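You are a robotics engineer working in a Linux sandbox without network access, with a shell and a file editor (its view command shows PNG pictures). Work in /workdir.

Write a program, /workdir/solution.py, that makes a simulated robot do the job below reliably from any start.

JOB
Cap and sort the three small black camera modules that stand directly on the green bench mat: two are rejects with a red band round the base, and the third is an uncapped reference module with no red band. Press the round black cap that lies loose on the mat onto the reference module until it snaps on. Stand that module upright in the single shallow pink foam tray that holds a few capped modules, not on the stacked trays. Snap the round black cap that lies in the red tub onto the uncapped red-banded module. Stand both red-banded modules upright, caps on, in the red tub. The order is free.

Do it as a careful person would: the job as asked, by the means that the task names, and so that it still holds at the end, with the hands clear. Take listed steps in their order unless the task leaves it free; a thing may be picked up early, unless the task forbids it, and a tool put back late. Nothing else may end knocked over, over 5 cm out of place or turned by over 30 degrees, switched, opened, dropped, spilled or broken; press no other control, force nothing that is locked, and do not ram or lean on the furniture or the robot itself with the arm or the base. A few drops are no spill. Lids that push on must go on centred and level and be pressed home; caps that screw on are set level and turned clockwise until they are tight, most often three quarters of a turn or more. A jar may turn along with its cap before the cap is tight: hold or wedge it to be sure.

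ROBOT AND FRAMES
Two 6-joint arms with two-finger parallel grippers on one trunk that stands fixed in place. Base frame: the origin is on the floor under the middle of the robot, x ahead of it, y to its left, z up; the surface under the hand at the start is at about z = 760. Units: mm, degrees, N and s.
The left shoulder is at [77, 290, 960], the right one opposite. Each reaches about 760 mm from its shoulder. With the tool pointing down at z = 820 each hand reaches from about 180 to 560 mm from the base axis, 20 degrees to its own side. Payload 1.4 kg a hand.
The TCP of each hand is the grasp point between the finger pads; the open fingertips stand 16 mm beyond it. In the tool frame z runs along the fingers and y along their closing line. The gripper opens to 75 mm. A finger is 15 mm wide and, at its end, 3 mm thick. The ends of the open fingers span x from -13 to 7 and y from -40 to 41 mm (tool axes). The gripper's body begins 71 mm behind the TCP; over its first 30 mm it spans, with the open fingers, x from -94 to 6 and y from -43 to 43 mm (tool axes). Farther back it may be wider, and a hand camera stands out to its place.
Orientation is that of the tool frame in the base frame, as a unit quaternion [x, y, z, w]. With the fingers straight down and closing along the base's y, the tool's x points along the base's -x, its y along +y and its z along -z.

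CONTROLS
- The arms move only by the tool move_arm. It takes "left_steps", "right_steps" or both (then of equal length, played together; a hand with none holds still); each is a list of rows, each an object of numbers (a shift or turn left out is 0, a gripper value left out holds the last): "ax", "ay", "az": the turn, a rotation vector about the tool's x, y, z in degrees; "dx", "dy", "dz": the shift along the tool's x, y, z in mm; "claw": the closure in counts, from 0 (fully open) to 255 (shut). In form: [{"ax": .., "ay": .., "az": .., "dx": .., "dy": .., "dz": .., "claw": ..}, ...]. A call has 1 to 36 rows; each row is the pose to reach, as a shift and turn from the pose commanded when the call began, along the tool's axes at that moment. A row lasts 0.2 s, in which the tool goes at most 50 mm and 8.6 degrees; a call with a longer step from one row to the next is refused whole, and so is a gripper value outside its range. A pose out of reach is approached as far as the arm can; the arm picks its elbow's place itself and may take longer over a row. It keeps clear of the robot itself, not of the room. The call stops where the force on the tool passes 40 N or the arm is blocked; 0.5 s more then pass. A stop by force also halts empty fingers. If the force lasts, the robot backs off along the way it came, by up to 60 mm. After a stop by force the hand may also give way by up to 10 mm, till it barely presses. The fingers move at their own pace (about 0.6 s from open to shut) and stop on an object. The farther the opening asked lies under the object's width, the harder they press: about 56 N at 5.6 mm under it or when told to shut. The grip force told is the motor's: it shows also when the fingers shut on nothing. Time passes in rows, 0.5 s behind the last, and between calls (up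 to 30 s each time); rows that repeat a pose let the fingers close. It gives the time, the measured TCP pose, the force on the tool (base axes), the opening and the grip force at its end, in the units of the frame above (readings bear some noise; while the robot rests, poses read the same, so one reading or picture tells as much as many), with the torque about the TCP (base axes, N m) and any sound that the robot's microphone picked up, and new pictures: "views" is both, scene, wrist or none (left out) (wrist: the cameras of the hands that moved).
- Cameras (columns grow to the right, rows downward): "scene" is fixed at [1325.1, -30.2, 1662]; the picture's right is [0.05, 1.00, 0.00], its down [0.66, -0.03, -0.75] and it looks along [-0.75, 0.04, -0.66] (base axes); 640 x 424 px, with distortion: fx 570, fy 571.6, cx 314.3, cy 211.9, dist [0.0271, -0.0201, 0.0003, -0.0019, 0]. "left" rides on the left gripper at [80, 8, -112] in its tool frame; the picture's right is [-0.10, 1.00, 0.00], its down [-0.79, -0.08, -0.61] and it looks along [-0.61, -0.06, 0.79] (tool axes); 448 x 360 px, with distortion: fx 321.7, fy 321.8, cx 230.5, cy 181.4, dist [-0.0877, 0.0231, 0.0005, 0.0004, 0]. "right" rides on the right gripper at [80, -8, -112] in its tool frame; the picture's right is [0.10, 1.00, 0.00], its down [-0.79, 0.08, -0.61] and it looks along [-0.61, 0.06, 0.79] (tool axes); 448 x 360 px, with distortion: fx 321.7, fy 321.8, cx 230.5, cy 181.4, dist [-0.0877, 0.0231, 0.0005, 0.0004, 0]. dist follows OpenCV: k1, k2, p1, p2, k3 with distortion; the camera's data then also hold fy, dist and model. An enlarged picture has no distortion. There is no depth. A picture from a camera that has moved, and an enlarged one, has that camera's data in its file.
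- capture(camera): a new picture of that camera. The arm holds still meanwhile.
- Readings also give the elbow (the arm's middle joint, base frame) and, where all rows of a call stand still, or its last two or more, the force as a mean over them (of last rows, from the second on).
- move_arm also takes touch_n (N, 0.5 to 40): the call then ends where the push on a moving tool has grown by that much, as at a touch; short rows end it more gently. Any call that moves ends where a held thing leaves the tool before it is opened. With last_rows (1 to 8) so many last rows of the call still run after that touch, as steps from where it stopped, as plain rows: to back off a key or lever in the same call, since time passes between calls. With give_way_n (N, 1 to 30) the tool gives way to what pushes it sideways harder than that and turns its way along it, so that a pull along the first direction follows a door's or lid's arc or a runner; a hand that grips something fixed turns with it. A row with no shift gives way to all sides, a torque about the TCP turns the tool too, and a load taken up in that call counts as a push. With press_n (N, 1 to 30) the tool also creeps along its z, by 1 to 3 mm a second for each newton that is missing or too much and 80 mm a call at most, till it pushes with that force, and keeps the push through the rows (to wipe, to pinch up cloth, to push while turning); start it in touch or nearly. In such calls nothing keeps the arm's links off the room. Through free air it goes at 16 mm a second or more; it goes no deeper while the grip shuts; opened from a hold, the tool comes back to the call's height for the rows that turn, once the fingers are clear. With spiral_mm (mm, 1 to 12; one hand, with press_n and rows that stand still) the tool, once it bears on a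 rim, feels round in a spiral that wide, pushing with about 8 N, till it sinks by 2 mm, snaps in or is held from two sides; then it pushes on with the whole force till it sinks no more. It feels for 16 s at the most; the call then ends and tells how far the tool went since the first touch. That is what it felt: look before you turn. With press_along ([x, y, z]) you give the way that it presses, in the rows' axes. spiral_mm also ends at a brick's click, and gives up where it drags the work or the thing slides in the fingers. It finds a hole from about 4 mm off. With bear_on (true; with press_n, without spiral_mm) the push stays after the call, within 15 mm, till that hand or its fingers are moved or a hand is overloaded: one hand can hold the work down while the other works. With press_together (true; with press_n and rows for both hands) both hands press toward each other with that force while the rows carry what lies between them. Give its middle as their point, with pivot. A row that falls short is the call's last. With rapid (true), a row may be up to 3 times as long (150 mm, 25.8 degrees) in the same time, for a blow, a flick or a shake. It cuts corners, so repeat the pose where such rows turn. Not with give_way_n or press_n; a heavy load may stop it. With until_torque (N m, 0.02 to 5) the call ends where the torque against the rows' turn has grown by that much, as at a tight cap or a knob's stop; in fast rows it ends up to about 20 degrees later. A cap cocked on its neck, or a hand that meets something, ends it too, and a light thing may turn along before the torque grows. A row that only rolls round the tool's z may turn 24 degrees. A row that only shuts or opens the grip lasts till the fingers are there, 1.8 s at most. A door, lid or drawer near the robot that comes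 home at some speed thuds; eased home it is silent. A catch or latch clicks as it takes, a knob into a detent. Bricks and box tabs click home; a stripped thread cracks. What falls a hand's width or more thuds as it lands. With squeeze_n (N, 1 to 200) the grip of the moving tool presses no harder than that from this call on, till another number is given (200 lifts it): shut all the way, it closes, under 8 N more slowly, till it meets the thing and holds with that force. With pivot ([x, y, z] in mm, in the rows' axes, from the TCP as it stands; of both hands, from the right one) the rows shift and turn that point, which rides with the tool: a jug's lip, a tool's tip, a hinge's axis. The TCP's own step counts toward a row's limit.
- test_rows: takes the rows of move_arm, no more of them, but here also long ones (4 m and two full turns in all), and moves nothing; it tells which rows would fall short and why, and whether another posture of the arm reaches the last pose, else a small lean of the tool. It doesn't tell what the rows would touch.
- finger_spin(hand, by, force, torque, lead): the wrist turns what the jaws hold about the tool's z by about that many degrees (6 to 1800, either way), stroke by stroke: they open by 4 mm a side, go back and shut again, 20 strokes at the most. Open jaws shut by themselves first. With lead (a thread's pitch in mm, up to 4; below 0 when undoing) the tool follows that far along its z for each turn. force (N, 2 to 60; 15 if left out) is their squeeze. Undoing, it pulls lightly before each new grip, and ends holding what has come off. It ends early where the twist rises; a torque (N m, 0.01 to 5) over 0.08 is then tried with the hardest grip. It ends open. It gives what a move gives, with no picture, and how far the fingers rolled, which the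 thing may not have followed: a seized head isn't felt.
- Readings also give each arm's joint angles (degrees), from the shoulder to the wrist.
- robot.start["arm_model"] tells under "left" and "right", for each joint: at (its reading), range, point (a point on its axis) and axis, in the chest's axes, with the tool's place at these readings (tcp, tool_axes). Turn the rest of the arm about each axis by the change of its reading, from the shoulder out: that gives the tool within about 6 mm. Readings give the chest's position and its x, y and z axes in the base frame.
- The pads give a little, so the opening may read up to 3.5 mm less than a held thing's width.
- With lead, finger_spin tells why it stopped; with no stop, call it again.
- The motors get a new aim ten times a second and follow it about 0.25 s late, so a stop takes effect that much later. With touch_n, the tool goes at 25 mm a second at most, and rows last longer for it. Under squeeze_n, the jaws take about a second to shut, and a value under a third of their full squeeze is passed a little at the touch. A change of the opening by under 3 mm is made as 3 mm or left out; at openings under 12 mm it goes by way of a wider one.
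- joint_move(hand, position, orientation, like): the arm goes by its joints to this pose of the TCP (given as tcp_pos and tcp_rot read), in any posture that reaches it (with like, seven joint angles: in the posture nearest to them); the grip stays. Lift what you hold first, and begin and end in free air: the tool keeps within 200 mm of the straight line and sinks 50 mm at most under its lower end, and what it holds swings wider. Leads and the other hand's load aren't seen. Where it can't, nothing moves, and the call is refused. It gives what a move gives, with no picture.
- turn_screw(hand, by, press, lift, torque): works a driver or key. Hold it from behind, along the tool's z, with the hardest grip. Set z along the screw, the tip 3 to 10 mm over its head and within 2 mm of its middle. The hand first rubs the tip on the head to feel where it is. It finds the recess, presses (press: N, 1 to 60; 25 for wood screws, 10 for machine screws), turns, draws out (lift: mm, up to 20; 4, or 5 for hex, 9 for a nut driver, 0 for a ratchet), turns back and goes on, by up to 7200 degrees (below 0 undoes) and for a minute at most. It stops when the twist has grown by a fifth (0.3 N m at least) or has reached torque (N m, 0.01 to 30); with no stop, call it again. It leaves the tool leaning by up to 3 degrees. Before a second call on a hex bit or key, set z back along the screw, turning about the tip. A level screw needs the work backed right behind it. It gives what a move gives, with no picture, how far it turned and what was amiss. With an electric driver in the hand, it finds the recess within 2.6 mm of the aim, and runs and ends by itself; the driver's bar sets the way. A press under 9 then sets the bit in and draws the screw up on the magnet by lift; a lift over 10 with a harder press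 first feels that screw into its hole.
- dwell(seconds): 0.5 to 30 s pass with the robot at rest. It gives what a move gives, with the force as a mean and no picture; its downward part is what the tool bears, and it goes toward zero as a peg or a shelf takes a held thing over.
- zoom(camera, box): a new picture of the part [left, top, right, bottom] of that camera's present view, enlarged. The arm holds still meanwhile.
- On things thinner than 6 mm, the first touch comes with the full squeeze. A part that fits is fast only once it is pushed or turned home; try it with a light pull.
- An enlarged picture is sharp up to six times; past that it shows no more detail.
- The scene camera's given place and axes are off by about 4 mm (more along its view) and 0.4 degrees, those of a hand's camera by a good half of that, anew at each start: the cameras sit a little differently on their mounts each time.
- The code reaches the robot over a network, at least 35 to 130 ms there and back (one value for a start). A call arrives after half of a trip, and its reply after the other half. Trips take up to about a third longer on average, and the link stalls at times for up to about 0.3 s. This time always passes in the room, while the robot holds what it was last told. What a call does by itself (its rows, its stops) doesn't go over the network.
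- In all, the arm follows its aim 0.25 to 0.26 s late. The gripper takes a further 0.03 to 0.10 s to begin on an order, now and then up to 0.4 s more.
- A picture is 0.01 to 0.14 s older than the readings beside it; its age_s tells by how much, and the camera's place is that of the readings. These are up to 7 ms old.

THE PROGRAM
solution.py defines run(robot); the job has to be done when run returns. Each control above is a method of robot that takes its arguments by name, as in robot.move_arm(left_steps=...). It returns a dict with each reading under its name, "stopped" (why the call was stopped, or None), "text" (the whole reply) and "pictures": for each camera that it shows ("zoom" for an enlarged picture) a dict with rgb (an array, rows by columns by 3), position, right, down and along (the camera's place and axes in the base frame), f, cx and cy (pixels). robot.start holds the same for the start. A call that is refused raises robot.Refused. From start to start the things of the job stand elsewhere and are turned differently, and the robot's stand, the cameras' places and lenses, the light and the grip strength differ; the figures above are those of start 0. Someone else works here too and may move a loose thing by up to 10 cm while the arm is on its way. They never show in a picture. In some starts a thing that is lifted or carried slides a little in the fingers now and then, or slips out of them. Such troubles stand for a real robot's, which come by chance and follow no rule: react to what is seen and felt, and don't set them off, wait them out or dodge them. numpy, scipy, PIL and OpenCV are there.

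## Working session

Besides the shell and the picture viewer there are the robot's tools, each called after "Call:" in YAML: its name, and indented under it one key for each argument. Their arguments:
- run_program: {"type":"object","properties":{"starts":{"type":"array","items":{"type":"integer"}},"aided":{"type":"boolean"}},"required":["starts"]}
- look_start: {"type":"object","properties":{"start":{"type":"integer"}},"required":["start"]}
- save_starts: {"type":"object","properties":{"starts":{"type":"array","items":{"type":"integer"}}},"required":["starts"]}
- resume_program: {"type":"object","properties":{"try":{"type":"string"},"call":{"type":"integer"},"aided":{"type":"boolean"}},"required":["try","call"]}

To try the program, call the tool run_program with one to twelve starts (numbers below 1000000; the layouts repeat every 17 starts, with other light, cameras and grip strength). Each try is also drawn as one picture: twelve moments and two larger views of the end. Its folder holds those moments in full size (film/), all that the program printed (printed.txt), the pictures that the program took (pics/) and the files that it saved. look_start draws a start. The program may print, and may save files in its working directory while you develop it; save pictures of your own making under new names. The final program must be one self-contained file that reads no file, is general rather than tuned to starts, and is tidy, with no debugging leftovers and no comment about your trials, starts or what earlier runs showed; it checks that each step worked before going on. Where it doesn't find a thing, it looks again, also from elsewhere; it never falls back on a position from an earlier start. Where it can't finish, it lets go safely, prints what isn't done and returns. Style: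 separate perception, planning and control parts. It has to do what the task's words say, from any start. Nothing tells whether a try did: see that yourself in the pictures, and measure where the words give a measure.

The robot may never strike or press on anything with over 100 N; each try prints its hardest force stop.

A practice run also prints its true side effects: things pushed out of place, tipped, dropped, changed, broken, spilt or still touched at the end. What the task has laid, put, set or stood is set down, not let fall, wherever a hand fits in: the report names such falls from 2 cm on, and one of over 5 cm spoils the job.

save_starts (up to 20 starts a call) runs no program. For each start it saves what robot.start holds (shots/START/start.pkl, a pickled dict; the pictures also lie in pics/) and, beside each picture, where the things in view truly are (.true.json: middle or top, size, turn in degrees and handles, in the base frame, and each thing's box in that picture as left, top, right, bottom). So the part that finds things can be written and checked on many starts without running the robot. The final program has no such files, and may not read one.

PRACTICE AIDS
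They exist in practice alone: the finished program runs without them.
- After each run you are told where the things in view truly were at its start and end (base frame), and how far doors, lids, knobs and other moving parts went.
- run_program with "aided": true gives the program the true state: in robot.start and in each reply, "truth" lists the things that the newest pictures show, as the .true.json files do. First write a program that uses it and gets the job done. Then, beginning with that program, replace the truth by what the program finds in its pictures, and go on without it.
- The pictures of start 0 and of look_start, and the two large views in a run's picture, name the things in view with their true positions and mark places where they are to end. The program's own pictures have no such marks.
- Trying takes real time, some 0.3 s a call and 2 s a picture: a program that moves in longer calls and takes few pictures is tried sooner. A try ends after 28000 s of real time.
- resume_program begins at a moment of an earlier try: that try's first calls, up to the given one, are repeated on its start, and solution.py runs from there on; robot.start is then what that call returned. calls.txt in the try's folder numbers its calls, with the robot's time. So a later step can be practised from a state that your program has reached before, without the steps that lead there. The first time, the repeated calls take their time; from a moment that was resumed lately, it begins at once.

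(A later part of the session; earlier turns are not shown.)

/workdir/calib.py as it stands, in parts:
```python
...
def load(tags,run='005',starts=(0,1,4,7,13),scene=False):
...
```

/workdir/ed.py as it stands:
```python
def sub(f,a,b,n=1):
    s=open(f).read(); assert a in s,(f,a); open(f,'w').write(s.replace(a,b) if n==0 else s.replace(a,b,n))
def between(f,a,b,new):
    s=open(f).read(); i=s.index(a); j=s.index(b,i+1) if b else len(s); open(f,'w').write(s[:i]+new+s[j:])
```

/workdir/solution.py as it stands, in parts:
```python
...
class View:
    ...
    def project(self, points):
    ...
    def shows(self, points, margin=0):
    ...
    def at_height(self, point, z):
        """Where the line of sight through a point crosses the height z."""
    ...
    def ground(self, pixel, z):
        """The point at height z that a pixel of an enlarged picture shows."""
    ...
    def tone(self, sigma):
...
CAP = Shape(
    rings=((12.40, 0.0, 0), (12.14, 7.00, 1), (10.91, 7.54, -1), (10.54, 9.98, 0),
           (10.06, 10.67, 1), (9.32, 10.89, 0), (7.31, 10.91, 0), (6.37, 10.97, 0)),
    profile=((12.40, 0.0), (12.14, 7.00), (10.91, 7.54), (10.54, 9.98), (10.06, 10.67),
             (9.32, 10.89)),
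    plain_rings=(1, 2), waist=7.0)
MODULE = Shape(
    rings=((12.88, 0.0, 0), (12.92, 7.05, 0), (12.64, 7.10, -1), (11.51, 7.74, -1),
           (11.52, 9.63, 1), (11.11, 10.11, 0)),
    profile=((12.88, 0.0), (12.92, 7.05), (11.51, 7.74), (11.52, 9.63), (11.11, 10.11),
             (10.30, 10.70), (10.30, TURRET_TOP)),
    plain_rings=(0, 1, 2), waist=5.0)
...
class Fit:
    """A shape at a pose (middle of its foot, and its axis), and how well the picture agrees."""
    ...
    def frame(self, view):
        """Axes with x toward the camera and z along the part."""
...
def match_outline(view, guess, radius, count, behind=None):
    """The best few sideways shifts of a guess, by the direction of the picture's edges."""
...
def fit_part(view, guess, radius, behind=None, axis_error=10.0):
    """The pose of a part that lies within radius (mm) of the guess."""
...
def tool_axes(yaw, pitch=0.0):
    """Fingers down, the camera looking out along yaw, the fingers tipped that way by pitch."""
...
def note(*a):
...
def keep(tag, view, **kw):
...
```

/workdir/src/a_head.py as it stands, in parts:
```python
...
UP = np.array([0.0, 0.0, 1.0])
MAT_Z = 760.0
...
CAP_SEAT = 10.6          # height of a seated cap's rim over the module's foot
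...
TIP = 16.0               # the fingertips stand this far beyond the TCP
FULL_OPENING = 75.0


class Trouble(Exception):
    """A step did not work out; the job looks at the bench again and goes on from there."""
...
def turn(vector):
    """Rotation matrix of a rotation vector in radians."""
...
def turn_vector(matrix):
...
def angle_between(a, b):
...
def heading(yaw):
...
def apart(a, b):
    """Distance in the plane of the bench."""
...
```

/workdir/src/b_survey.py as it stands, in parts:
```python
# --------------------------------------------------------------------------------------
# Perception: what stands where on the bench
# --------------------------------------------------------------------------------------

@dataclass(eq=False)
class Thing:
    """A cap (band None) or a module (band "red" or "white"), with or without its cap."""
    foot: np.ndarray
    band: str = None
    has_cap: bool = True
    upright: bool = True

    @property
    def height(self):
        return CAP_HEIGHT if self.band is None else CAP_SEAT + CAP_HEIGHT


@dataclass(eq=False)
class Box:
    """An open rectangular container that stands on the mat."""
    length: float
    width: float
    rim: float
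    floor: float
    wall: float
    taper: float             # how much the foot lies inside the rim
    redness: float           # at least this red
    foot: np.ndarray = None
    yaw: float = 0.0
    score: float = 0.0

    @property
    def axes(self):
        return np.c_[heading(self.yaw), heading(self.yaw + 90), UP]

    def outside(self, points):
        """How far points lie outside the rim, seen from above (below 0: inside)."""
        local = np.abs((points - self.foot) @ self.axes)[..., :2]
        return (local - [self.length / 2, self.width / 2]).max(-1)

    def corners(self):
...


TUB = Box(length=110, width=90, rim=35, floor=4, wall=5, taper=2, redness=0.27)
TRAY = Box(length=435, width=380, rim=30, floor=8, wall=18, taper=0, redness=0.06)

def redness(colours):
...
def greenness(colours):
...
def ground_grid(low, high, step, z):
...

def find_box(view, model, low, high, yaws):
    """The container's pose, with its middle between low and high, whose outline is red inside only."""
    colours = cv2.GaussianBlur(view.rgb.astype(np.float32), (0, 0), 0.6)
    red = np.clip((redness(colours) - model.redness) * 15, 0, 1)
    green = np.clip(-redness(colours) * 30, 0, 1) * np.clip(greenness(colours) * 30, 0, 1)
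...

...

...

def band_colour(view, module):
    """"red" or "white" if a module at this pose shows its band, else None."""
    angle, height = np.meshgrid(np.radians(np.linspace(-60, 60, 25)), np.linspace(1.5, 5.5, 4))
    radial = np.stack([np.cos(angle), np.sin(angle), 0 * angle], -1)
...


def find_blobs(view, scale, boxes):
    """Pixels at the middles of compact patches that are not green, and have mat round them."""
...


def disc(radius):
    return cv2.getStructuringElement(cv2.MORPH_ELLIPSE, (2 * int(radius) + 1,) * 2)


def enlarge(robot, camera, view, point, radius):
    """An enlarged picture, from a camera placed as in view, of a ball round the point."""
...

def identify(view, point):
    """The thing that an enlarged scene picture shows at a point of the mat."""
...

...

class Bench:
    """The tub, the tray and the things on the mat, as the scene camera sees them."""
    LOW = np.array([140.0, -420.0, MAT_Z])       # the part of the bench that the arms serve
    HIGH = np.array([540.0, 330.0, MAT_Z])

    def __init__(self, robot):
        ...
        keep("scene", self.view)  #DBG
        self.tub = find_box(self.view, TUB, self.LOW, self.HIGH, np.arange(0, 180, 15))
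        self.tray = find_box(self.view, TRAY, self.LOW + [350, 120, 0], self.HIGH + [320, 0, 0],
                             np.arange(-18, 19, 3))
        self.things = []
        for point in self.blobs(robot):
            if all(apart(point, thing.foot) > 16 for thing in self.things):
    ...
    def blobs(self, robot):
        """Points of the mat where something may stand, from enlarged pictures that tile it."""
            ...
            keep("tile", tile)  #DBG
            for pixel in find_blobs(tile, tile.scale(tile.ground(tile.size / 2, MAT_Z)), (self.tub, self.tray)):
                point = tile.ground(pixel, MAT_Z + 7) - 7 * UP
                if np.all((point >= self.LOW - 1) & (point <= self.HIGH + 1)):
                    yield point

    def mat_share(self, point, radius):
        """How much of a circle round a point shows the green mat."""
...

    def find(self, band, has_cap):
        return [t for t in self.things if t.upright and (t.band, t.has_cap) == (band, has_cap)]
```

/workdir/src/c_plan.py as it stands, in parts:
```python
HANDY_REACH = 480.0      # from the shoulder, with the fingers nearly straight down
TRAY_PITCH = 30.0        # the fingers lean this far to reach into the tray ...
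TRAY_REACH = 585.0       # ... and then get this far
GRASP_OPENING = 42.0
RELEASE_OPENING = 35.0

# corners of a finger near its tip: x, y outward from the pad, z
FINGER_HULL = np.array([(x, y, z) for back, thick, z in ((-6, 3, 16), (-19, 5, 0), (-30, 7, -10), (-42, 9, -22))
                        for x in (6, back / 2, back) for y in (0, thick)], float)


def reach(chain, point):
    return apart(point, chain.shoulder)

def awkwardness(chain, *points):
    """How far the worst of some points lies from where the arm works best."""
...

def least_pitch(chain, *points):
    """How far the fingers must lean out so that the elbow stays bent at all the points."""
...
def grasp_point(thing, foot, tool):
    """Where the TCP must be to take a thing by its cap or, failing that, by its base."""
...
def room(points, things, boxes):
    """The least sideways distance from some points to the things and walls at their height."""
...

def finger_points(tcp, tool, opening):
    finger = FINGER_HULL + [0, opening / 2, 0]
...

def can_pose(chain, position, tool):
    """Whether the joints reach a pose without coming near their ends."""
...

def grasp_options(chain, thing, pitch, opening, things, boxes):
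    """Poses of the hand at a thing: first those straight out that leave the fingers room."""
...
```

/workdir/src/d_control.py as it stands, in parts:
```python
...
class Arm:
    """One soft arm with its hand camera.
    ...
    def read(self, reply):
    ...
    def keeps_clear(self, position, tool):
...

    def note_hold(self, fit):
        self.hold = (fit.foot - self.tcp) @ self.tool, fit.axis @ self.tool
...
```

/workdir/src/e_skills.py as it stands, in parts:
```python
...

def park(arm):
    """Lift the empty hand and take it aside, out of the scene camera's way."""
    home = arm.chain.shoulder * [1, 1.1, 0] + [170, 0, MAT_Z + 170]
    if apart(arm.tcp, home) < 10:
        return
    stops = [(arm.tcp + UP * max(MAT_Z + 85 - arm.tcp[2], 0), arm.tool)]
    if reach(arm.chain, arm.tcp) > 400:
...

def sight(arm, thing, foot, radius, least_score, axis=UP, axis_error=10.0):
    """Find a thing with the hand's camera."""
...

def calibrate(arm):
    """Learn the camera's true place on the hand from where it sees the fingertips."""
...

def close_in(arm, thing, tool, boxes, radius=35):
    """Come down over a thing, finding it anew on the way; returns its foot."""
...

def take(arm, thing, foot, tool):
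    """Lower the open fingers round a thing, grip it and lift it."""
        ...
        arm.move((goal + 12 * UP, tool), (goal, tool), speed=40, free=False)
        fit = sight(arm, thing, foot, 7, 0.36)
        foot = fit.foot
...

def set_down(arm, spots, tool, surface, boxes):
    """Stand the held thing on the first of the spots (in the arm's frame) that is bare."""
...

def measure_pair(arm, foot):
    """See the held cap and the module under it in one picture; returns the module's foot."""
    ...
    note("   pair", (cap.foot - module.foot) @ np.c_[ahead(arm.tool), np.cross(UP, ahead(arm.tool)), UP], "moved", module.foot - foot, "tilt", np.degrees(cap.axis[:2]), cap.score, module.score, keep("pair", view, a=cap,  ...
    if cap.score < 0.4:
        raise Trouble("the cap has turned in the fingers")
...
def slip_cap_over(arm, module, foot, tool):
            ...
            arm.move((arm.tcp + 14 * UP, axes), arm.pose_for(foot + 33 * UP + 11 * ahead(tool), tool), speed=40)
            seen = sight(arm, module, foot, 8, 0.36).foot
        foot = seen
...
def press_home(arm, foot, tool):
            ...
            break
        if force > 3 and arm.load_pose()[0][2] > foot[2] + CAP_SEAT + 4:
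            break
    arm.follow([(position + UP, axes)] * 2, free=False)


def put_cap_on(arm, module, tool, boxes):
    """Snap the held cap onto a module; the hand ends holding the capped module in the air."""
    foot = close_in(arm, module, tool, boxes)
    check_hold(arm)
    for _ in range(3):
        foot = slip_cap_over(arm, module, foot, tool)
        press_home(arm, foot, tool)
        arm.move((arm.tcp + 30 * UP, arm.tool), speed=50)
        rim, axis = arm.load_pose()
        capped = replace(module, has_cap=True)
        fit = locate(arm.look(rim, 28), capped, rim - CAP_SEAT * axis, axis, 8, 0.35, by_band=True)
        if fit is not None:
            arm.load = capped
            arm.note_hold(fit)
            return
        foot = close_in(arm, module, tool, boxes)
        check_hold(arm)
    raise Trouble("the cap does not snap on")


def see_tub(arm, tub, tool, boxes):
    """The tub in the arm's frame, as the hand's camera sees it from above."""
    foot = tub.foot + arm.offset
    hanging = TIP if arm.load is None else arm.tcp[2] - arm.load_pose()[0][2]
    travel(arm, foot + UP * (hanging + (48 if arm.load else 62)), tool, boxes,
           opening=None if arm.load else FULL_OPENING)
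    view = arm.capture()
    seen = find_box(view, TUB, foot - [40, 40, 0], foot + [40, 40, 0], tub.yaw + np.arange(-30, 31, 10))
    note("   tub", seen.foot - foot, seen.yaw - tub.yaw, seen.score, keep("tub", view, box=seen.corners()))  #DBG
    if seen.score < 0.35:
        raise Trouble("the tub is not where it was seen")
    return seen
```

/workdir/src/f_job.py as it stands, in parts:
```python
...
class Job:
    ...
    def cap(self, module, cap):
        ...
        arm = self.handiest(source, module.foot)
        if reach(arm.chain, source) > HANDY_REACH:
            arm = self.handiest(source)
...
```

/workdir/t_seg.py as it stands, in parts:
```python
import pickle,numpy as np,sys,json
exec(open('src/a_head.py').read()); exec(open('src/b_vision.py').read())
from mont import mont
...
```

View /tmp/v.png

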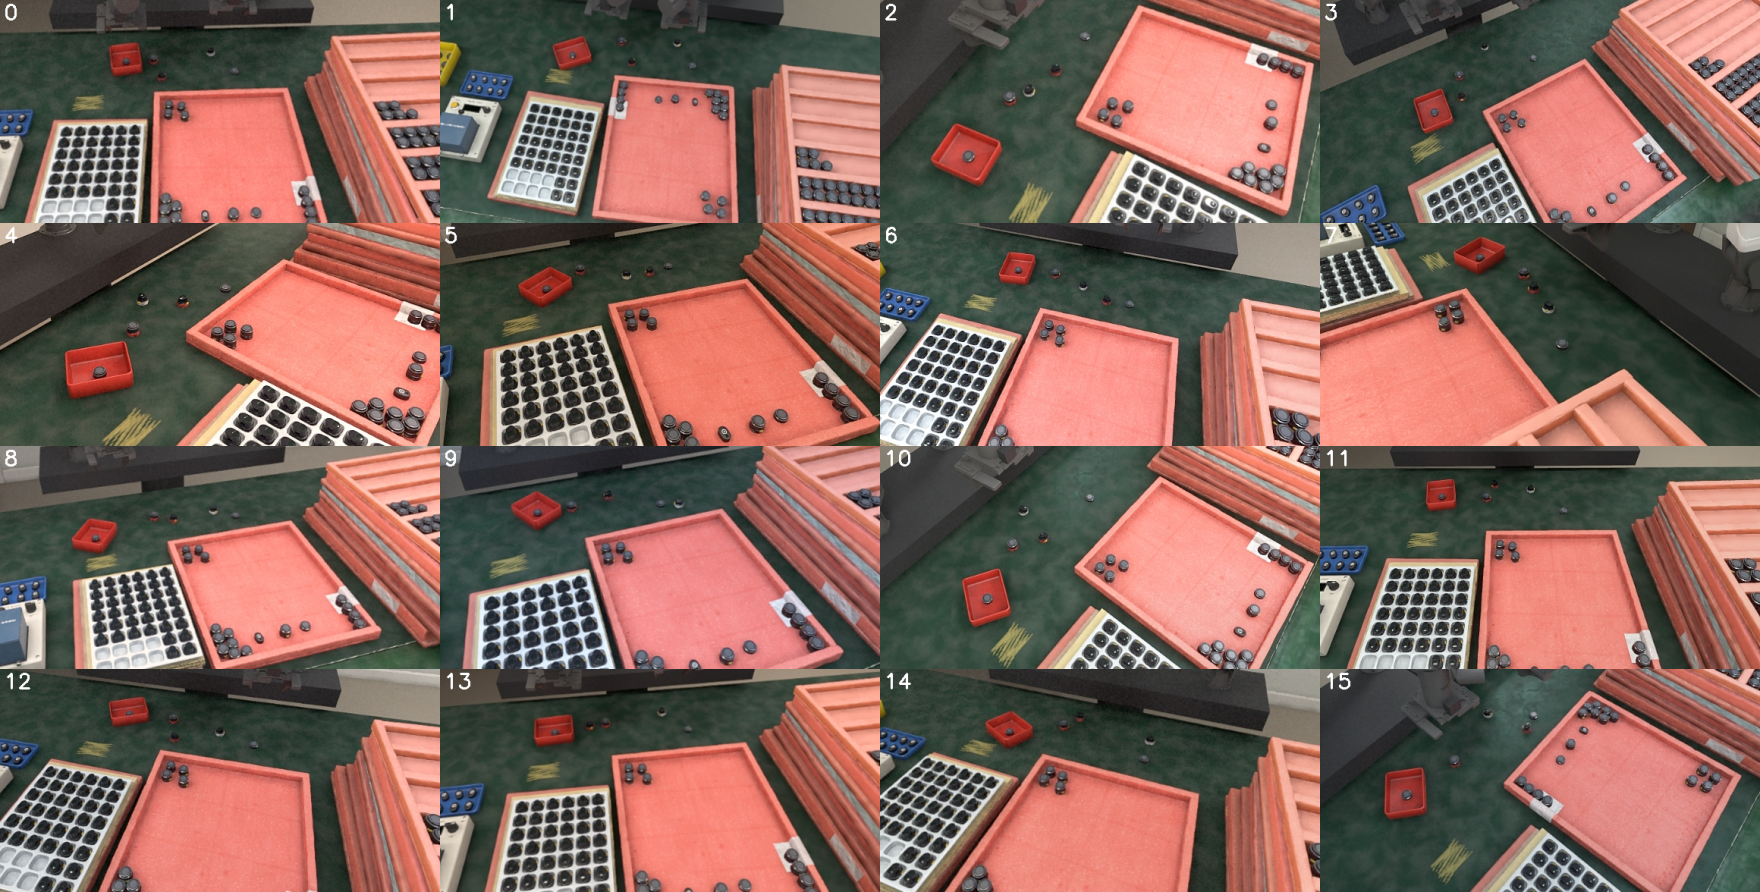

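```bash
cd /workdir && cp -r src src_v1 && python - <<'E'
from ed import *
# ---------------------------------------------------------------- survey
f='src/b_survey.py'
sub(f,'''    upright: bool = True

''','''    upright: bool = True

    @property
    def kind(self):
        return (self.band, self.has_cap) if self.upright else None

    @property
    def on_mat(self):
        return self.foot[2] < MAT_Z + 1

''')
sub(f,'''@dataclass(eq=False)
class Box:''','''LOOSE_CAP = None, True
BARE_REFERENCE, CAPPED_REFERENCE = ("white", False), ("white", True)
BARE_REJECT, CAPPED_REJECT = ("red", False), ("red", True)


@dataclass(eq=False)
class Box:''')
sub(f,'''    redness: float           # at least this red
''','')
sub(f,'''TUB = Box(length=110, width=90, rim=35, floor=4, wall=5, taper=2, redness=0.27)
TRAY = Box(length=435, width=380, rim=30, floor=8, wall=18, taper=0, redness=0.06)''',
'''TUB = Box(length=110, width=90, rim=35, floor=4, wall=6, taper=2)
TRAY = Box(length=435, width=380, rim=30, floor=8, wall=18, taper=0)''')
sub(f,'def find_box(view, model, low, high, yaws):','def find_box(view, model, low, high, yaws, least_redness=0.06):')
sub(f,'model.redness) * 15','least_redness) * 15')
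between(f,'def find_blobs(','def disc(','''def shows_floor(colours, on_mat):
    """Which colours are those of the green mat or, if not on_mat, of a red or pink floor."""
    if on_mat:
        green = greenness(colours)
        return green > 0.3 * np.median(np.r_[0.04, green[green > 0.04]])
    red = redness(colours) > 0.025
    return red & (colours[..., 0] > 0.5 * np.median(np.r_[0, colours[red][:, 0]]))


def find_blobs(view, z, boxes=(), inside=None):
    """Points at height z where compact patches lie: on the mat beside boxes, or inside one."""
    scale = view.scale(view.ground(view.size / 2, z))
    colours = cv2.GaussianBlur(view.rgb.astype(np.float32), (0, 0), scale)
    area = np.full(colours.shape[:2], inside is None, np.uint8)
    for box in boxes if inside is None else [inside]:
        outline = cv2.convexHull(view.project(box.corners()).astype(np.int32))
        cv2.fillConvexPoly(area, outline, int(box is inside))
    area = cv2.erode(area, disc(2 * scale))
    foreign = (~shows_floor(colours, inside is None)).astype(np.uint8)
    foreign = cv2.morphologyEx(foreign, cv2.MORPH_CLOSE, disc(3 * scale))
    shade = np.log(view.tone(0.8).sum(-1))
    edges = np.hypot(cv2.Sobel(shade, cv2.CV_32F, 1, 0), cv2.Sobel(shade, cv2.CV_32F, 0, 1)) / 8
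    depth = cv2.distanceTransform(np.pad(foreign & area, 1), cv2.DIST_L2, 5)[1:-1, 1:-1] / scale
    rows, columns = np.indices(depth.shape)
    found = []
    while depth.max() > 5.5:
        v, u = np.unravel_index(depth.argmax(), depth.shape)
        distance = np.hypot(rows - v, columns - u) / scale
        ring = (np.abs(distance - 27) < 5) & (area > 0)
        if ring.any() and foreign[ring].mean() < 0.33 and np.quantile(edges[distance < 13], 0.85) > 0.06:
            found.append(view.ground((u, v), z + 7) - 7 * UP)
        depth[distance < max(19, depth[v, u])] = 0
    return found


''')
between(f,'def identify(','class Bench','''def identify(view, point, axis_error=0.1):
    """The thing that an enlarged picture shows at a point of the mat."""
    cap, module = (fit_part(view, Fit(shape, point, UP), 13, axis_error=axis_error) for shape in (CAP, MODULE))
    band = band_colour(view, module)
    note("   ident", point, cap.score, module.score, band, band_colour(view, Fit(MODULE, cap.foot - CAP_SEAT * UP, UP)), keep("ident", view, a=cap, b=module))  #DBG
    if band and module.score > 0.18 and cap.score < 0.8 * module.score:
        return Thing(view.at_height(module.foot, point[2]), band, has_cap=False)
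    if cap.score > 0.24:
        under = Fit(MODULE, cap.foot - CAP_SEAT * UP, UP)
        band = band_colour(view, under)
        return Thing(view.at_height((under if band else cap).foot, point[2]), band)
    return Thing(point, upright=False)


def identify_inside(view, point, box):
    """The thing that a hand camera's enlarged picture shows at a point of a container's floor."""
    cap = fit_part(view, Fit(CAP, point + CAP_SEAT / 2 * UP, UP), 13)
    note("   inside", point, cap.foot - point, cap.score, np.degrees(cap.axis[:2]), keep("inside", view, a=cap))  #DBG
    if cap.score < GOOD_FIT or angle_between(cap.axis, UP) > 12:
        return Thing(point, upright=False)
    if box.length == TUB.length and cap.foot[2] < point[2] + CAP_SEAT / 2:
        return Thing(np.r_[cap.foot[:2], point[2]])
    band = band_colours(view, Fit(MODULE, cap.foot - CAP_SEAT * cap.axis, cap.axis))
    floor = view.colours(point + 22 * np.array([[heading(a) for a in range(0, 360, 10)]]))
    pale = np.median(band[..., 1]) > 0.6 * np.median(floor[..., 1]) and np.median(redness(band)) < 0.25
    note("   inside band", np.median(band, (0, 1)), np.median(floor, (0, 1)), np.median(redness(band)))  #DBG
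    return Thing(np.r_[cap.foot[:2], point[2]], "white" if pale else "red" if box.length == TUB.length else "black")


def outline_of(thing, foot, axis):
    """The part by which a thing is found: its cap, if it has one."""
    if not thing.has_cap:
        return Fit(MODULE, foot, axis)
    return Fit(CAP, foot + (CAP_SEAT if thing.band else 0.0) * axis, axis)


def likely_feet(view, thing, foot, radius, behind):
    """The few places within radius of a point where the picture looks most like a thing."""
    rated = []
    for shift in ground_grid([-radius, -radius], [radius, radius], radius / 2.5, 0.0).reshape(-1, 3):
        if np.linalg.norm(shift) <= radius and view.shows(foot + shift):
            guess = outline_of(thing, foot + shift, UP)
            match = match_outline(view, guess, radius / 3.5, 1, behind)[0]
            rated.append((match.score, np.r_[view.at_height(match.foot, guess.foot[2])[:2], foot[2]]))
    return distinct([place for _, place in sorted(rated, key=lambda pair: -pair[0])], 12, 3)


def distinct(points, gap, count):
    """The first few of some points that keep a gap from one another."""
    chosen = []
    for point in points:
        if all(apart(point, other) > gap for other in chosen):
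            chosen.append(point)
        if len(chosen) == count:
            break
    return chosen


def locate(view, thing, foot, axis, behind=None, axis_error=10.0, by_band=False):
    """The pose of a known thing within some millimetres of where it is expected, or None."""
    guess = outline_of(thing, foot, axis)
    fit = fit_part(view, guess, 8, behind, axis_error)
    found = Fit(MODULE, fit.foot - np.linalg.norm(guess.foot - foot) * fit.axis, fit.axis, fit.score)
    band = band_colour(view, found if thing.band else replace(found, foot=fit.foot - CAP_SEAT * fit.axis))
    note("   locate", thing.band, thing.has_cap, found.foot, "off", found.foot - foot, "tilt", np.degrees(fit.axis - axis)[:2], fit.score, band, keep("locate", view, a=fit))  #DBG
    return found if fit.score >= GOOD_FIT and (band == thing.band or not by_band) else None


def is_bare(view, spot, on_mat, radius):
    """Whether the picture shows only the mat, or a container's floor, round a spot."""
    points = spot + ground_grid([-radius, -radius], [radius, radius], 2.0, 0.0)
    inside = (np.linalg.norm(points - spot, axis=-1) <= radius) & view.shows(points)
    bare = shows_floor(cv2.blur(view.colours(points), (2, 2)), on_mat)[inside]
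    note("   bare", spot, inside.sum(), bare.mean(), keep("bare", view, spot=spot))  #DBG
    return inside.sum() > radius ** 2 / 2 and bare.mean() > 0.9


''')
between(f,'def band_colour(','def shows_floor','''def band_colours(view, module, beyond=False):
    """The colours on the near side of a module's band, or on the ground beyond it."""
    angle, height = np.meshgrid(np.radians(np.linspace(-60, 60, 25)), np.linspace(1.5, 5.5, 4)[:, None])
    radial, height = np.stack([np.cos(angle), np.sin(angle), 0 * angle], -1), height[..., None]
    radius = MODULE.rings[0][0]
    points = (radius + 2 + height) * radial if beyond else radius * radial + height * UP
    return view.colours(module.foot + points @ module.frame(view).T)


def band_colour(view, module):
    """"red" or "white" if a module at this pose over the mat shows its band, else None."""
    band, around = band_colours(view, module), band_colours(view, module, beyond=True)
    if np.mean(redness(band) > 0.15) > 0.5:
        return "red"
    pale = (band.min(-1) > 1.4 * np.median(around.min(-1))) & (band.min(-1) > 0.7 * band.max(-1))
    return "white" if pale.mean() > 0.5 else None


''')
sub(f,'np.linspace(1.5, 5.5, 4)[:, None])','np.linspace(1.5, 5.5, 4))')
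sub(f,'self.HIGH, np.arange(0, 180, 15))','self.HIGH, np.arange(0, 180, 15), least_redness=0.27)')
sub(f,'''        self.things = []
        for point in self.blobs(robot):''','''        if min(self.tub.score, self.tray.score) < 0.15:
            raise Trouble("the tub or the tray is not to be seen")
        self.things = []
        for point in self.blobs(robot):''')
sub(f,'''            for pixel in find_blobs(tile, tile.scale(tile.ground(tile.size / 2, MAT_Z)), (self.tub, self.tray)):
                point = tile.ground(pixel, MAT_Z + 7) - 7 * UP
                if np.all((point >= self.LOW - 1) & (point <= self.HIGH + 1)):
                    yield point
''','''            yield from filter(self.serves, find_blobs(tile, MAT_Z, (self.tub, self.tray)))

    def serves(self, point):
        return np.all((point >= self.LOW)[:2] & (point <= self.HIGH)[:2])

    @property
    def boxes(self):
        """The containers and the room along the tray's left side, where the tall stack stands."""
        stack = replace(self.tray, length=self.tray.length + 240, rim=200, wall=self.tray.width,
                        foot=self.tray.foot + (self.tray.width + 15) * self.tray.axes[:, 1])
        return self.tub, self.tray, stack

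    def box_at(self, point):
        return next((box for box in (self.tub, self.tray) if box.outside(point) < 0), None)
''')
sub(f,'HIGH = np.array([540.0, 330.0, MAT_Z])','HIGH = np.array([520.0, 330.0, MAT_Z])')
sub(f,'self.HIGH + [320, 0, 0]','self.HIGH + [340, 0, 0]')
between(f,'    def find(self',None,'''    def find(self, *kinds):
        return [thing for thing in self.things if thing.kind in kinds]


''')
sub('src/a_head.py','FULL_OPENING = 75.0\n','FULL_OPENING = 75.0\nGOOD_FIT = 0.3           # share of an outline that lies on edges of a hand camera\'s picture\n')

# ---------------------------------------------------------------- plan
f='src/c_plan.py'
between(f,'HANDY_REACH',"def reach(",'''HANDY_REACH = 480.0      # from the shoulder, with the fingers nearly straight down
TRAY_PITCH = 30.0        # the fingers lean this far to reach into the tray ...
TRAY_REACH = 585.0       # ... and then get this far
GRASP_OPENING = 42.0
RELEASE_OPENING = 35.0

# corners of a finger (x, y outward from the pad, z) and of the gripper's body, in the tool's axes
FINGER_HULL = np.array([(x, y, z) for back, thick, z in ((-6, 3, 16), (-19, 5, 0), (-30, 7, -10), (-42, 9, -22))
                        for x in (6, back / 2, back) for y in (0, thick)], float)
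BODY_HULL = np.array(list(itertools.product((-94, -50, 6), (-45, -15, 15, 45), [-71])), float)


''')
sub(f,'''def least_pitch(''','''def strain(chain, point, pitch):
    """How far a point lies outside the ring in which the arm works well with its fingers so pitched."""
    return max(250 + 4.5 * pitch - reach(chain, point), reach(chain, point) - 440 - 3 * pitch, 0)


def least_pitch(''')
between(f,'def finger_points','def can_pose','''def hand_points(tcp, tool, opening):
    finger = FINGER_HULL + [0, opening / 2, 0]
    return tcp + np.r_[finger, finger * [1, -1, 1], BODY_HULL] @ tool.T


''')
between(f,'def grasp_options',None,'''def rated_poses(chain, thing, pitch, opening, things, boxes):
    """Poses of the hand at a thing, rated high where they are straight out and leave the fingers room."""
    others = [other for other in things if apart(other.foot, thing.foot) > 8]
    options = []
    for twist in np.arange(-90, 91, 7.5):
        tool = tool_axes(chain.bearing(thing.foot) + twist, pitch)
        tcp = grasp_point(thing, thing.foot, tool)
        gap = room(hand_points(tcp, tool, opening), others, boxes)
        options.append((min(gap, 13) - abs(twist) / 20, tcp, tool))
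    return sorted(options, key=lambda option: -option[0])


def grasp_options(chain, thing, pitch, opening, bench):
    for _, tcp, tool in rated_poses(chain, thing, pitch, opening, bench.things, bench.boxes):
        if can_pose(chain, tcp, tool) and can_pose(chain, tcp + 55 * UP, tool):
            yield tcp, tool


def mat_spots(bench, near, cost):
    """Places on the bare mat, the best first; cost rates a place for the arms."""
    rated = []
    for spot in ground_grid(bench.LOW + [125, 0, 0], bench.HIGH, 12, MAT_Z).reshape(-1, 3):
        gap = min([apart(spot, thing.foot) - 13 for thing in bench.things]
                  + [box.outside(spot) - margin for box, margin in zip(bench.boxes, (0, 10, 40))])
        if gap > 26:
            rated.append((cost(spot) + 4 * max(55 - gap, 0) + 0.1 * apart(spot, near), spot))
    ordered = (spot for _, spot in sorted(rated, key=lambda pair: pair[0]))
    return distinct((spot for spot in ordered if bench.mat_share(spot, 30) > 0.7), 35, 3)


def tray_spots(chain, tray):
    """Places on the tray's floor in an arm's reach, those deepest in its open middle first."""
    local = ground_grid([-110, -95], [40, 95], 5, tray.floor).reshape(-1, 3)
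    spots = tray.foot + local[np.argsort(np.abs(local[:, :2]) @ [1, 0.25])] @ tray.axes.T
    return distinct((spot for spot in spots if reach(chain, spot) <= TRAY_REACH), 35, 3)


def tub_spots(chain, module, pitch, bench):
    """Places on the tub's floor with most room; the first module goes to one end."""
    tub = bench.tub
    others = [thing for thing in bench.things if bench.box_at(thing.foot) is tub]
    rated = []
    for x, y in itertools.product((-24, -13, 0, 13, 24), (-14, 0, 14)) if others else ((-24, 0), (24, 0)):
        spot = tub.foot + tub.axes @ [x, y, tub.floor]
        rating = rated_poses(chain, replace(module, foot=spot), pitch, RELEASE_OPENING, others, [tub])[0][0]
        gap = room(spot[None], others, [tub]) - 13
        if gap > 4:
            rated.append((min(rating, gap) + 0.05 * (rating + gap), spot))
    return distinct([spot for _, spot in sorted(rated, key=lambda pair: -pair[0])], 20, 2)


def lookout(chain, point):
    """A pose of the empty hand from which its camera sees the bench round a point."""
    bearing = chain.bearing(point)
    distance = np.clip(reach(chain, point) - 15, 250, 520)
    position = np.r_[(chain.shoulder + distance * heading(bearing))[:2], MAT_Z + TIP + 75]
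    position[0] = max(position[0], 260)
    return position, tool_axes(bearing, least_pitch(chain, position))


def carry_height(start, goal, boxes):
    """How high over the mat the lowest part of hand or load must travel."""
    way = np.linspace(start, goal, 20)
    return 46.0 if any(box.outside(way).min() < 45 for box in boxes) else 36.0


''')

# ---------------------------------------------------------------- control
f='src/d_control.py'
sub(f,'''    def note_hold(self, fit):''','''    @property
    def holds(self):
        """Whether the fingers stand as far apart as a cap or a module is wide."""
        return 15 < self.opening < 29

    @property
    def load_pitch(self):
        """The pitch of the fingers at which the held thing is upright."""
        return math.degrees(math.atan2(-self.hold[1][0], -self.hold[1][2]))

    def note_hold(self, fit):''')

# ---------------------------------------------------------------- skills
f='src/e_skills.py'
between(f,'def sight(','def calibrate','''def held_cap(arm, thing):
    """The load that may hide a part of a thing."""
    return None if arm.load in (None, thing) else outline_of(arm.load, *arm.load_pose())


def glimpse(arm, thing, foot, axis=UP, **options):
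    """A thing's pose, if the hand's camera shows it within some millimetres of foot."""
    view = arm.look(foot + axis * thing.height / 2, 26)
    return locate(view, thing, foot, axis, held_cap(arm, thing), **options)


def sight(arm, thing, foot):
    fit = glimpse(arm, thing, foot)
    if fit is None:
        raise Trouble("a thing is not where it was seen")
    return fit


def pick_out(arm, thing, foot, radius):
    """Find a thing within radius of a point with the hand's camera."""
    view = arm.look(foot + UP * thing.height / 2, radius + 20)
    keep("wide", view)  #DBG
    for place in likely_feet(view, thing, foot, radius, held_cap(arm, thing)):
        fit = glimpse(arm, thing, place, by_band=thing.on_mat)
        if fit is not None and angle_between(fit.axis, UP) < 12:
            return fit
    raise Trouble("a thing is not where it was seen")


def check_hold(arm):
    """Make sure the load is still in the fingers; tells whether the picture shows how it sits there."""
    if not arm.holds:
        raise Trouble("the fingers have lost their load")
    foot, axis = arm.load_pose()
    pads = arm.tcp + 12 * arm.tool[:, 2]
    view = arm.look(foot + axis * arm.load.height / 2, 26)
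    for angle in (0, 15, -15, 30, -30, 45, -45):
        swing = turn(math.radians(angle) * arm.tool[:, 1])
        fit = locate(view, arm.load, pads + swing @ (foot - pads), swing @ axis)
        if fit is not None:
            arm.note_hold(fit)
            note("   hold", *arm.hold, arm.opening)  #DBG
            return True
    return False


''')
between(f,'def close_in','def take','''def adopt_offset(arm, offset):
    """Take over how the arm's frame lies to the scene camera's; a jump means that something was moved."""
    note("   offset", offset, "lean", np.degrees(turn_vector(arm.lean)))  #DBG
    jumped = arm.mount is not None and apart(offset, arm.offset) > 22
    arm.offset = (arm.offset + offset) / 2 if jumped else offset
    if jumped:
        raise Trouble("a thing has been moved")


def close_in(arm, thing, tool, boxes):
    """Come down over a thing, finding it anew on the way; returns its foot."""
    def stand_off(foot, height, beyond):
        if arm.load is None:
            return foot + UP * (TIP + height), tool
        return arm.pose_for(foot + UP * height + beyond * ahead(tool), tool)

    foot = thing.foot + arm.offset
    travel(arm, *stand_off(foot, 44 if arm.load else 62, 22), boxes, opening=None if arm.load else FULL_OPENING)
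    foot = arm.level_by(pick_out(arm, thing, foot, 45))
    adopt_offset(arm, foot - thing.foot)
    if arm.load is None:
        arm.move(stand_off(foot, 42, 0), opening=GRASP_OPENING, speed=60)
        if arm.mount is None:
            arm.grip(GRASP_OPENING)
            calibrate(arm)
    else:
        arm.move(stand_off(foot, 33, 11), speed=60)
    foot = arm.level_by(sight(arm, thing, foot))
    arm.offset = foot - thing.foot
    return foot


''')
sub(f,'fit = sight(arm, thing, foot, 7, 0.36)','fit = sight(arm, thing, foot)')
between(f,'def set_down','def measure_pair','''def set_down(arm, spot, tool, boxes, clearance=20.0):
    """Stand the held thing on a spot, if it is bare that far round; returns the thing as it then stands."""
    on_mat, spot = spot[2] < MAT_Z + 1, spot + arm.offset
    high = UP * (MAT_Z + 44 + arm.offset[2] - spot[2])
    travel(arm, *arm.pose_for(spot + high + max(15 - arm.load_pitch, 0) * ahead(tool), tool), boxes)
    if not is_bare(arm.look(spot, 45), spot, on_mat, clearance):
        return None
    check_hold(arm)
    arm.move(arm.pose_for(spot + high - 2 * UP, tool), arm.pose_for(spot + 12 * UP, tool), speed=50)
    check_hold(arm)
    lower_until_borne(arm, *arm.pose_for(spot, tool))
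    thing, (foot, axis) = arm.load, arm.load_pose()
    note("   down at", foot - spot, np.degrees(axis[:2]))  #DBG
    release(arm)
    fit = sight(arm, thing, foot)
    if angle_between(fit.axis, UP) > 8:
        raise Trouble("a thing does not stand upright")
    return replace(thing, foot=np.r_[fit.foot[:2], spot[2]] - arm.offset)


''')
sub(f,'if cap.score < 0.4:','if cap.score < GOOD_FIT:')
sub(f,'seen = sight(arm, module, foot, 8, 0.36).foot','seen = sight(arm, module, foot).foot')
sub(f,'''        if force > 3 and arm.load_pose()[0][2] > foot[2] + CAP_SEAT + 4:
            break
''','''        if force > 3 and not -6 < arm.load_pose()[0][2] - foot[2] - CAP_SEAT < 5:
            break
''')
between(f,'def put_cap_on',None,'''def put_cap_on(arm, module, tool, boxes):
    """Snap the held cap onto a module; the hand ends holding the capped module in the air."""
    capped = replace(module, has_cap=True)
    for _ in range(3):
        foot = close_in(arm, module, tool, boxes)
        if not check_hold(arm):
            raise Trouble("the cap has turned in the fingers")
        press_home(arm, slip_cap_over(arm, module, foot, tool), tool)
        arm.move((arm.tcp + 30 * UP, arm.tool), speed=50)
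        rim, axis = arm.load_pose()
        fit = locate(arm.look(rim, 28), capped, rim - CAP_SEAT * axis, axis, by_band=True)
        if fit is not None:
            arm.load = capped
            arm.note_hold(fit)
            return
    raise Trouble("the cap does not snap on")


def see_tub(arm, tub):
    """Find the tub under the hand's camera, and refer the arm's frame to it."""
    view, foot = arm.capture(), tub.foot + arm.offset
    seen = find_box(view, TUB, foot - [40, 40, 0], foot + [40, 40, 0], tub.yaw + np.arange(-30, 31, 10))
    seen = max((find_box(view, TUB, seen.foot + [-5, -5, z], seen.foot + [5, 5, z], [seen.yaw])
                for z in (-6, -3, 0, 3, 6, 9)), key=lambda box: box.score)
    note("   tub", seen.foot - foot, seen.yaw - tub.yaw, seen.score, keep("tub", view, box=seen.corners()))  #DBG
    if seen.score < 0.35 or abs(seen.yaw - tub.yaw) > 12:
        raise Trouble("the tub is not where it was seen")
    adopt_offset(arm, seen.foot - tub.foot + UP)
    tub.yaw = seen.yaw


def look_round(arm, point, bench):
    """The things near a point, on the mat or in the container there, as the hand's camera sees them."""
    box = bench.box_at(point)
    if box is bench.tub:
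        point = box.foot
    position, tool = lookout(arm.chain, point)
    travel(arm, position + arm.offset, tool, bench.boxes, opening=FULL_OPENING)
    if box is bench.tub:
        see_tub(arm, box)
    tub, tray = (replace(each, foot=each.foot + arm.offset) for each in (bench.tub, bench.tray))
    inside = None if box is None else tub if box is bench.tub else tray
    middle = np.r_[point[:2], MAT_Z + (box.floor if box else 0)] + arm.offset
    view = arm.look(middle, 85)
    keep("round", view)  #DBG
    things = []
    for blob in find_blobs(view, middle[2], (tub, tray), inside):
        if apart(blob, middle) < 110 and all(apart(blob, thing.foot) > 16 for thing in things):
            close = arm.look(blob + 7 * UP, 32)
            thing = identify(close, blob, axis_error=3.0) if box is None else identify_inside(close, blob, box)
            if all(apart(thing.foot, other.foot) > 12 for other in things):
                things.append(thing)
    note("   round", point, [(t.foot.round().tolist(), t.kind) for t in things])  #DBG
    return [replace(thing, foot=thing.foot - arm.offset) for thing in things]


''')
open('src/f_job.py','w').write('''# --------------------------------------------------------------------------------------
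# The job
# --------------------------------------------------------------------------------------

class Job:
    """Looks at the bench, does the next thing that is left to do, and looks again."""

    def __init__(self, robot):
        self.robot = robot
        self.arms = [Arm(robot, "left"), Arm(robot, "right")]
        self.bench = None
        self.in_tub = None        # what a hand's camera has seen in the tub, while that holds
        self.in_tray = None       # the reference module, where it was stood in the tray
        self.last_place = None    # where a load was when a step went wrong

    # Looking

    def survey(self):
        last, self.bench = self.bench, Bench(self.robot)
        tub = self.bench.tub
        if last is None or apart(last.tub.foot, tub.foot) > 8 or abs((last.tub.yaw - tub.yaw + 90) % 180 - 90) > 9:
            self.in_tub = None
        self.bench.things += self.in_tub or []
        if self.in_tray is not None and not self.bench.shows(self.robot, self.in_tray):
            self.last_place, self.in_tray = self.in_tray.foot, None

    def look_closer(self, point):
        """Have a hand's camera add to the survey round a point."""
        seen = look_round(self.use(self.handiest(point)), point, self.bench)
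        stale = [thing for thing in self.bench.things if any(apart(thing.foot, new.foot) < 20 for new in seen)]
        if self.bench.box_at(point) is self.bench.tub:
            stale, self.in_tub = self.in_tub or [], seen
        self.bench.things = [thing for thing in self.bench.things if thing not in stale] + seen

    def seek(self, *kinds, wanted=lambda thing: True):
        """A thing of one of these kinds; where the survey has none, the hands' cameras search."""
        places = [thing.foot for thing in self.bench.find(None)]
        places += [] if self.last_place is None else [self.last_place]
        places += [np.array([x, y, MAT_Z]) for y in (-330, -200, -70, 70, 200) for x in (270, 400)]
        for place in places + [self.bench.tub.foot, None]:
            for thing in filter(wanted, self.bench.find(*kinds)):
                return thing
            if place is not None:
                self.look_closer(place)
        raise Trouble("a thing is nowhere to be found")

    # Choosing hands and postures

    def handiest(self, *points):
        return min(self.arms, key=lambda arm: awkwardness(arm.chain, *points))

    def use(self, arm):
        """Take the other arm out of this one's way."""
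        park(self.arms[arm is self.arms[0]])
        return arm

    def tool_at(self, arm, thing, pitch, opening=GRASP_OPENING):
        """The best orientation in which an arm gets at a thing, or None."""
        if strain(arm.chain, thing.foot, pitch) < 75:
            for tcp, tool in grasp_options(arm.chain, thing, pitch, opening, self.bench):
                if arm.keeps_clear(tcp + arm.offset, tool):
                    return tool
        return None

    # Moving things

    def pick(self, arm, thing, tool):
        foot = close_in(self.use(arm), thing, tool, self.bench.boxes)
        if self.bench.box_at(thing.foot) is self.bench.tub:
            self.in_tub = None
        take(arm, thing, foot, tool)
        self.bench.things.remove(thing)

    def put(self, arm, spots, clearance=20.0):
        """Stand the load on the first of the spots that the arm reaches and finds bare."""
        for spot in spots:
            tool = self.tool_at(arm, replace(arm.load, foot=spot), arm.load_pitch, RELEASE_OPENING)
            if tool is None:
                continue
            if self.bench.box_at(spot) is self.bench.tub:
                middle = self.bench.tub.foot + arm.offset + 46 * UP - 5 * ahead(tool)
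                travel(arm, *arm.pose_for(middle, tool), self.bench.boxes)
                see_tub(arm, self.bench.tub)
            thing = set_down(arm, spot, tool, self.bench.boxes, clearance)
            if thing is not None:
                return thing
        raise Trouble("there is no free place")

    def put_on_mat(self, arm, taker, pitch=0.0):
        """Stand the load where the taker gets at it well with its fingers so pitched."""
        self.put(arm, mat_spots(self.bench, arm.tcp - arm.offset, lambda spot: (
            4 * strain(arm.chain, spot, arm.load_pitch) + 2 * strain(taker.chain, spot, pitch)
            + 0.3 * max(reach(taker.chain, spot) - 380 - 3 * pitch, 0))))

    def bring_near(self, thing, taker, pitch=0.0):
        """Have whichever arm gets at a thing stand it where the taker does."""
        for arm in sorted(self.arms, key=lambda arm: awkwardness(arm.chain, thing.foot)):
            for lean in (least_pitch(arm.chain, thing.foot), -15.0, -28.0):
                tool = self.tool_at(arm, thing, lean)
                if tool is not None:
                    self.pick(arm, thing, tool)
                    self.put_on_mat(arm, taker, pitch)
                    return
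        raise Trouble("no arm gets at a thing")

    def join(self, cap, module):
        """Snap a cap onto a module and return the arm that holds it, or first bring one of them near."""
        arm = self.handiest(cap.foot, module.foot)
        if reach(arm.chain, cap.foot) > HANDY_REACH:
            arm = self.handiest(cap.foot)
        pitch = least_pitch(arm.chain, cap.foot, module.foot)
        tools = [reach(arm.chain, thing.foot) <= HANDY_REACH and self.tool_at(arm, thing, pitch, opening)
                 for thing, opening in ((cap, GRASP_OPENING), (module, RELEASE_OPENING))]
        for thing, tool in zip((module, cap), tools[::-1]):
            if tool is None or tool is False:
                self.bring_near(thing, arm)
                return None
        self.pick(arm, cap, tools[0])
        put_cap_on(arm, module, tools[1], self.bench.boxes)
        self.bench.things.remove(module)
        return arm

    # The steps

    def reference_step(self):
        """The next step toward the capped reference module in the tray; tells if it is there."""
        if self.in_tray is not None:
            return True
        tray = self.bench.tray
        taker = min(self.arms, key=lambda arm: reach(arm.chain, tray.foot))
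        module = self.seek(BARE_REFERENCE, CAPPED_REFERENCE)
        if not module.has_cap:
            arm = self.join(self.seek(LOOSE_CAP, wanted=lambda cap: cap.on_mat), module)
            if arm is not None:
                self.put_on_mat(arm, taker, TRAY_PITCH)
            return False
        tool = self.tool_at(taker, module, TRAY_PITCH) if reach(taker.chain, module.foot) > 350 else None
        if tool is None:
            self.bring_near(module, taker, TRAY_PITCH)
        else:
            self.pick(taker, module, tool)
            self.in_tray = self.put(taker, tray_spots(taker.chain, tray))
        return False

    def stand_in_tub(self, arm):
        self.in_tub = None
        self.put(arm, tub_spots(arm.chain, arm.load, arm.load_pitch, self.bench), clearance=14.0)

    def reject_step(self):
        """The next step toward both capped rejects in the tub; tells if they are there."""
        tub = self.bench.tub
        taker = self.handiest(tub.foot)
        if self.in_tub is None:
            self.look_closer(tub.foot)
        if sum(thing.kind == CAPPED_REJECT for thing in self.in_tub) == 2:
            return True
        caps = [thing for thing in self.in_tub if thing.kind == LOOSE_CAP]
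        if caps or self.bench.find(BARE_REJECT):
            arm = self.join((caps or [self.seek(LOOSE_CAP)])[0], self.seek(BARE_REJECT))
            if arm is taker:
                self.stand_in_tub(arm)
            elif arm is not None:
                self.put_on_mat(arm, taker)
            return False
        module = self.seek(CAPPED_REJECT, BARE_REJECT, wanted=lambda thing: thing not in self.in_tub)
        if not module.has_cap:
            self.join(self.seek(LOOSE_CAP), module)
            return False
        pitch = least_pitch(taker.chain, module.foot, tub.foot)
        tool = self.tool_at(taker, module, pitch) if reach(taker.chain, module.foot) <= HANDY_REACH else None
        if tool is None:
            self.bring_near(module, taker)
        else:
            self.pick(taker, module, tool)
            self.stand_in_tub(taker)
        return False

    def clear_hands(self):
        """Put down what a hand still holds, and take both hands aside."""
        for arm in sorted(self.arms, key=lambda arm: arm.load is None):
            if not arm.holds:
                arm.load = None
            if not arm.anchored:
                arm.move((arm.tcp + UP * np.clip(MAT_Z + 60 - arm.tcp[2], 0, 25), arm.tool), speed=50)
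                arm.anchor()
            if arm.load is not None:
                self.put_on_mat(arm, arm, arm.load_pitch)
            park(arm)

    def work_at(self, step):
        """Repeat a step until it tells that its part of the job is done."""
        setbacks = 0
        for _ in range(20):
            try:
                self.clear_hands()
                self.survey()
                if step():
                    return True
            except (Trouble, self.robot.Refused) as trouble:
                print(f"Setback: {trouble}")
                note("SETBACK", trouble)  #DBG
                self.note_setback()
                setbacks += 1
                if setbacks == 7:
                    break
        return False

    def note_setback(self):
        for arm in self.arms:
            if arm.hold is not None and self.bench is not None and not is_parked(arm):
                self.last_place = arm.load_pose()[0] - arm.offset
                if self.bench.tub.outside(self.last_place) < 40:
                    self.in_tub = None

    def let_go(self):
        """End with empty hands, clear of everything, whatever has gone wrong."""
        for arm in self.arms:
            for action in (put_down_here, park):
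                try:
                    if not arm.anchored:
                        arm.anchor()
                    action(arm)
                except (Trouble, self.robot.Refused) as trouble:
                    print(f"Setback: {trouble}")

    def run(self):
        reference_done = self.work_at(self.reference_step)
        rejects_done = self.work_at(self.reject_step)
        if reference_done and self.in_tray is None:
            reference_done = self.work_at(self.reference_step)
        self.let_go()
        if not reference_done:
            print("Not done: the reference module does not stand capped in the foam tray.")
        if not rejects_done:
            print("Not done: the two rejects do not both stand capped in the red tub.")
        if reference_done and rejects_done:
            print("Done: the reference module stands in the foam tray and both rejects in the red tub.")


def run(robot):
    Job(robot).run()
''')
f='src/e_skills.py'
sub(f,'''def park(arm):
    """Lift the empty hand and take it aside, out of the scene camera's way."""
    home = arm.chain.shoulder * [1, 1.1, 0] + [170, 0, MAT_Z + 170]
    if apart(arm.tcp, home) < 10:
        return
''','''def parking_place(arm):
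    return arm.chain.shoulder * [1, 1.1, 0] + [170, 0, MAT_Z + 170]


def is_parked(arm):
    return np.linalg.norm(arm.tcp - parking_place(arm)) < 15


def park(arm):
    """Lift the empty hand and take it aside, out of the scene camera's way."""
    home = parking_place(arm)
    if is_parked(arm):
        return
''')
sub(f,'''def measure_pair''','''def put_down_here(arm):
    """Lower a load onto what lies below it, and let go."""
    if arm.load is not None and arm.holds:
        foot = np.r_[arm.load_pose()[0][:2], MAT_Z + arm.offset[2] + TRAY.floor]
        lower_until_borne(arm, *arm.pose_for(foot, arm.tool))
        release(arm)


def measure_pair''')
f='src/b_survey.py'
sub(f,'''    def serves(self''','''    def shows(self, robot, module):
        """Whether a capped module still stands at its place, as far as the scene camera sees there."""
        if not self.view.shows(module.foot, margin=10):
            return True
        view = enlarge(robot, "scene", self.view, module.foot, 60)
        fit = fit_part(view, outline_of(module, module.foot, UP), 25, axis_error=0.1)
        note("   shows", fit.foot - module.foot, fit.score, keep("shows", view, a=fit))  #DBG
        return fit.score > 0.2

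    def serves(self''')
E
./build.sh; python -m pyflakes solution.py 2>/dev/null || python -c "import ast;ast.parse(open('solution.py').read())"; cat t_box.py | head -30; cat t_blob.py
```

```text
exec(open('env.py').read())
ims=[]
for s in range(17):
    st=pickle.load(open(f'shots/{s}/start.pkl','rb')); v=View(st['pictures']['scene'])
    T=json.load(open(glob.glob(f'shots/{s}/pics/*scene.true.json')[0]))
    T=T if isinstance(T,list) else T['things']
    tt=[t for t in T if t['name']=='reject tub' and 'centre' in t][0]; tr=[t for t in T if t['name']=='foam work tray'][0]
    t0=time.time()
    tub=find_box(v,TUB,np.array([150,-450,760.]),np.array([550,350,760.]),np.arange(0,180,15))
    tray=find_box(v,TRAY,np.array([500,-300,760.]),np.array([850,300,760.]),np.arange(-18,19,3))
    print(s,'tub',tub.foot[:2]-tt['centre'][:2],'%.1f'%((tub.yaw-tt['yaw']+180)%180-90),'%.2f'%tub.score,'tray',(tray.foot[:2]-tr['top'][:2]),'%.1f'%((tray.yaw-tr['yaw']+180)%180-90),'%.2f'%tray.score,'%.1f'%(time.time()-t0))
    im=v.rgb[...,::-1].copy()
    for b in (tub,tray): cv2.polylines(im,[v.project(b.corners()[4:]).round().astype(np.int32)],True,(255,255,0),1)
    ims.append(im)
mont(ims[:12],'/tmp/v.png',3,600)
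exec(open('env.py').read())
for run in sys.argv[1:]:
  R=pickle.load(open(run+'/rec.pkl','rb')); out=[]
  for i,r in enumerate(R):
    if r[0]=='view' and r[1]=='scene':
        if out: print(run,out)
        out=[]; v=mkview(r[2])
        tub=find_box(v,TUB,Bench.LOW,Bench.HIGH,np.arange(0,180,15)); tray=find_box(v,TRAY,Bench.LOW+[350,120,0],Bench.HIGH+[320,0,0],np.arange(-18,19,3))
    if r[0]=='view' and r[1]=='tile':
        t=mkview(r[2]); out+=[(i,*t.ground(np.array(p),767)[:2].round().astype(int).tolist()) for p in find_blobs(t,t.scale(t.ground(t.size/2,760)),(tub,tray))]
  print(run,out)
```

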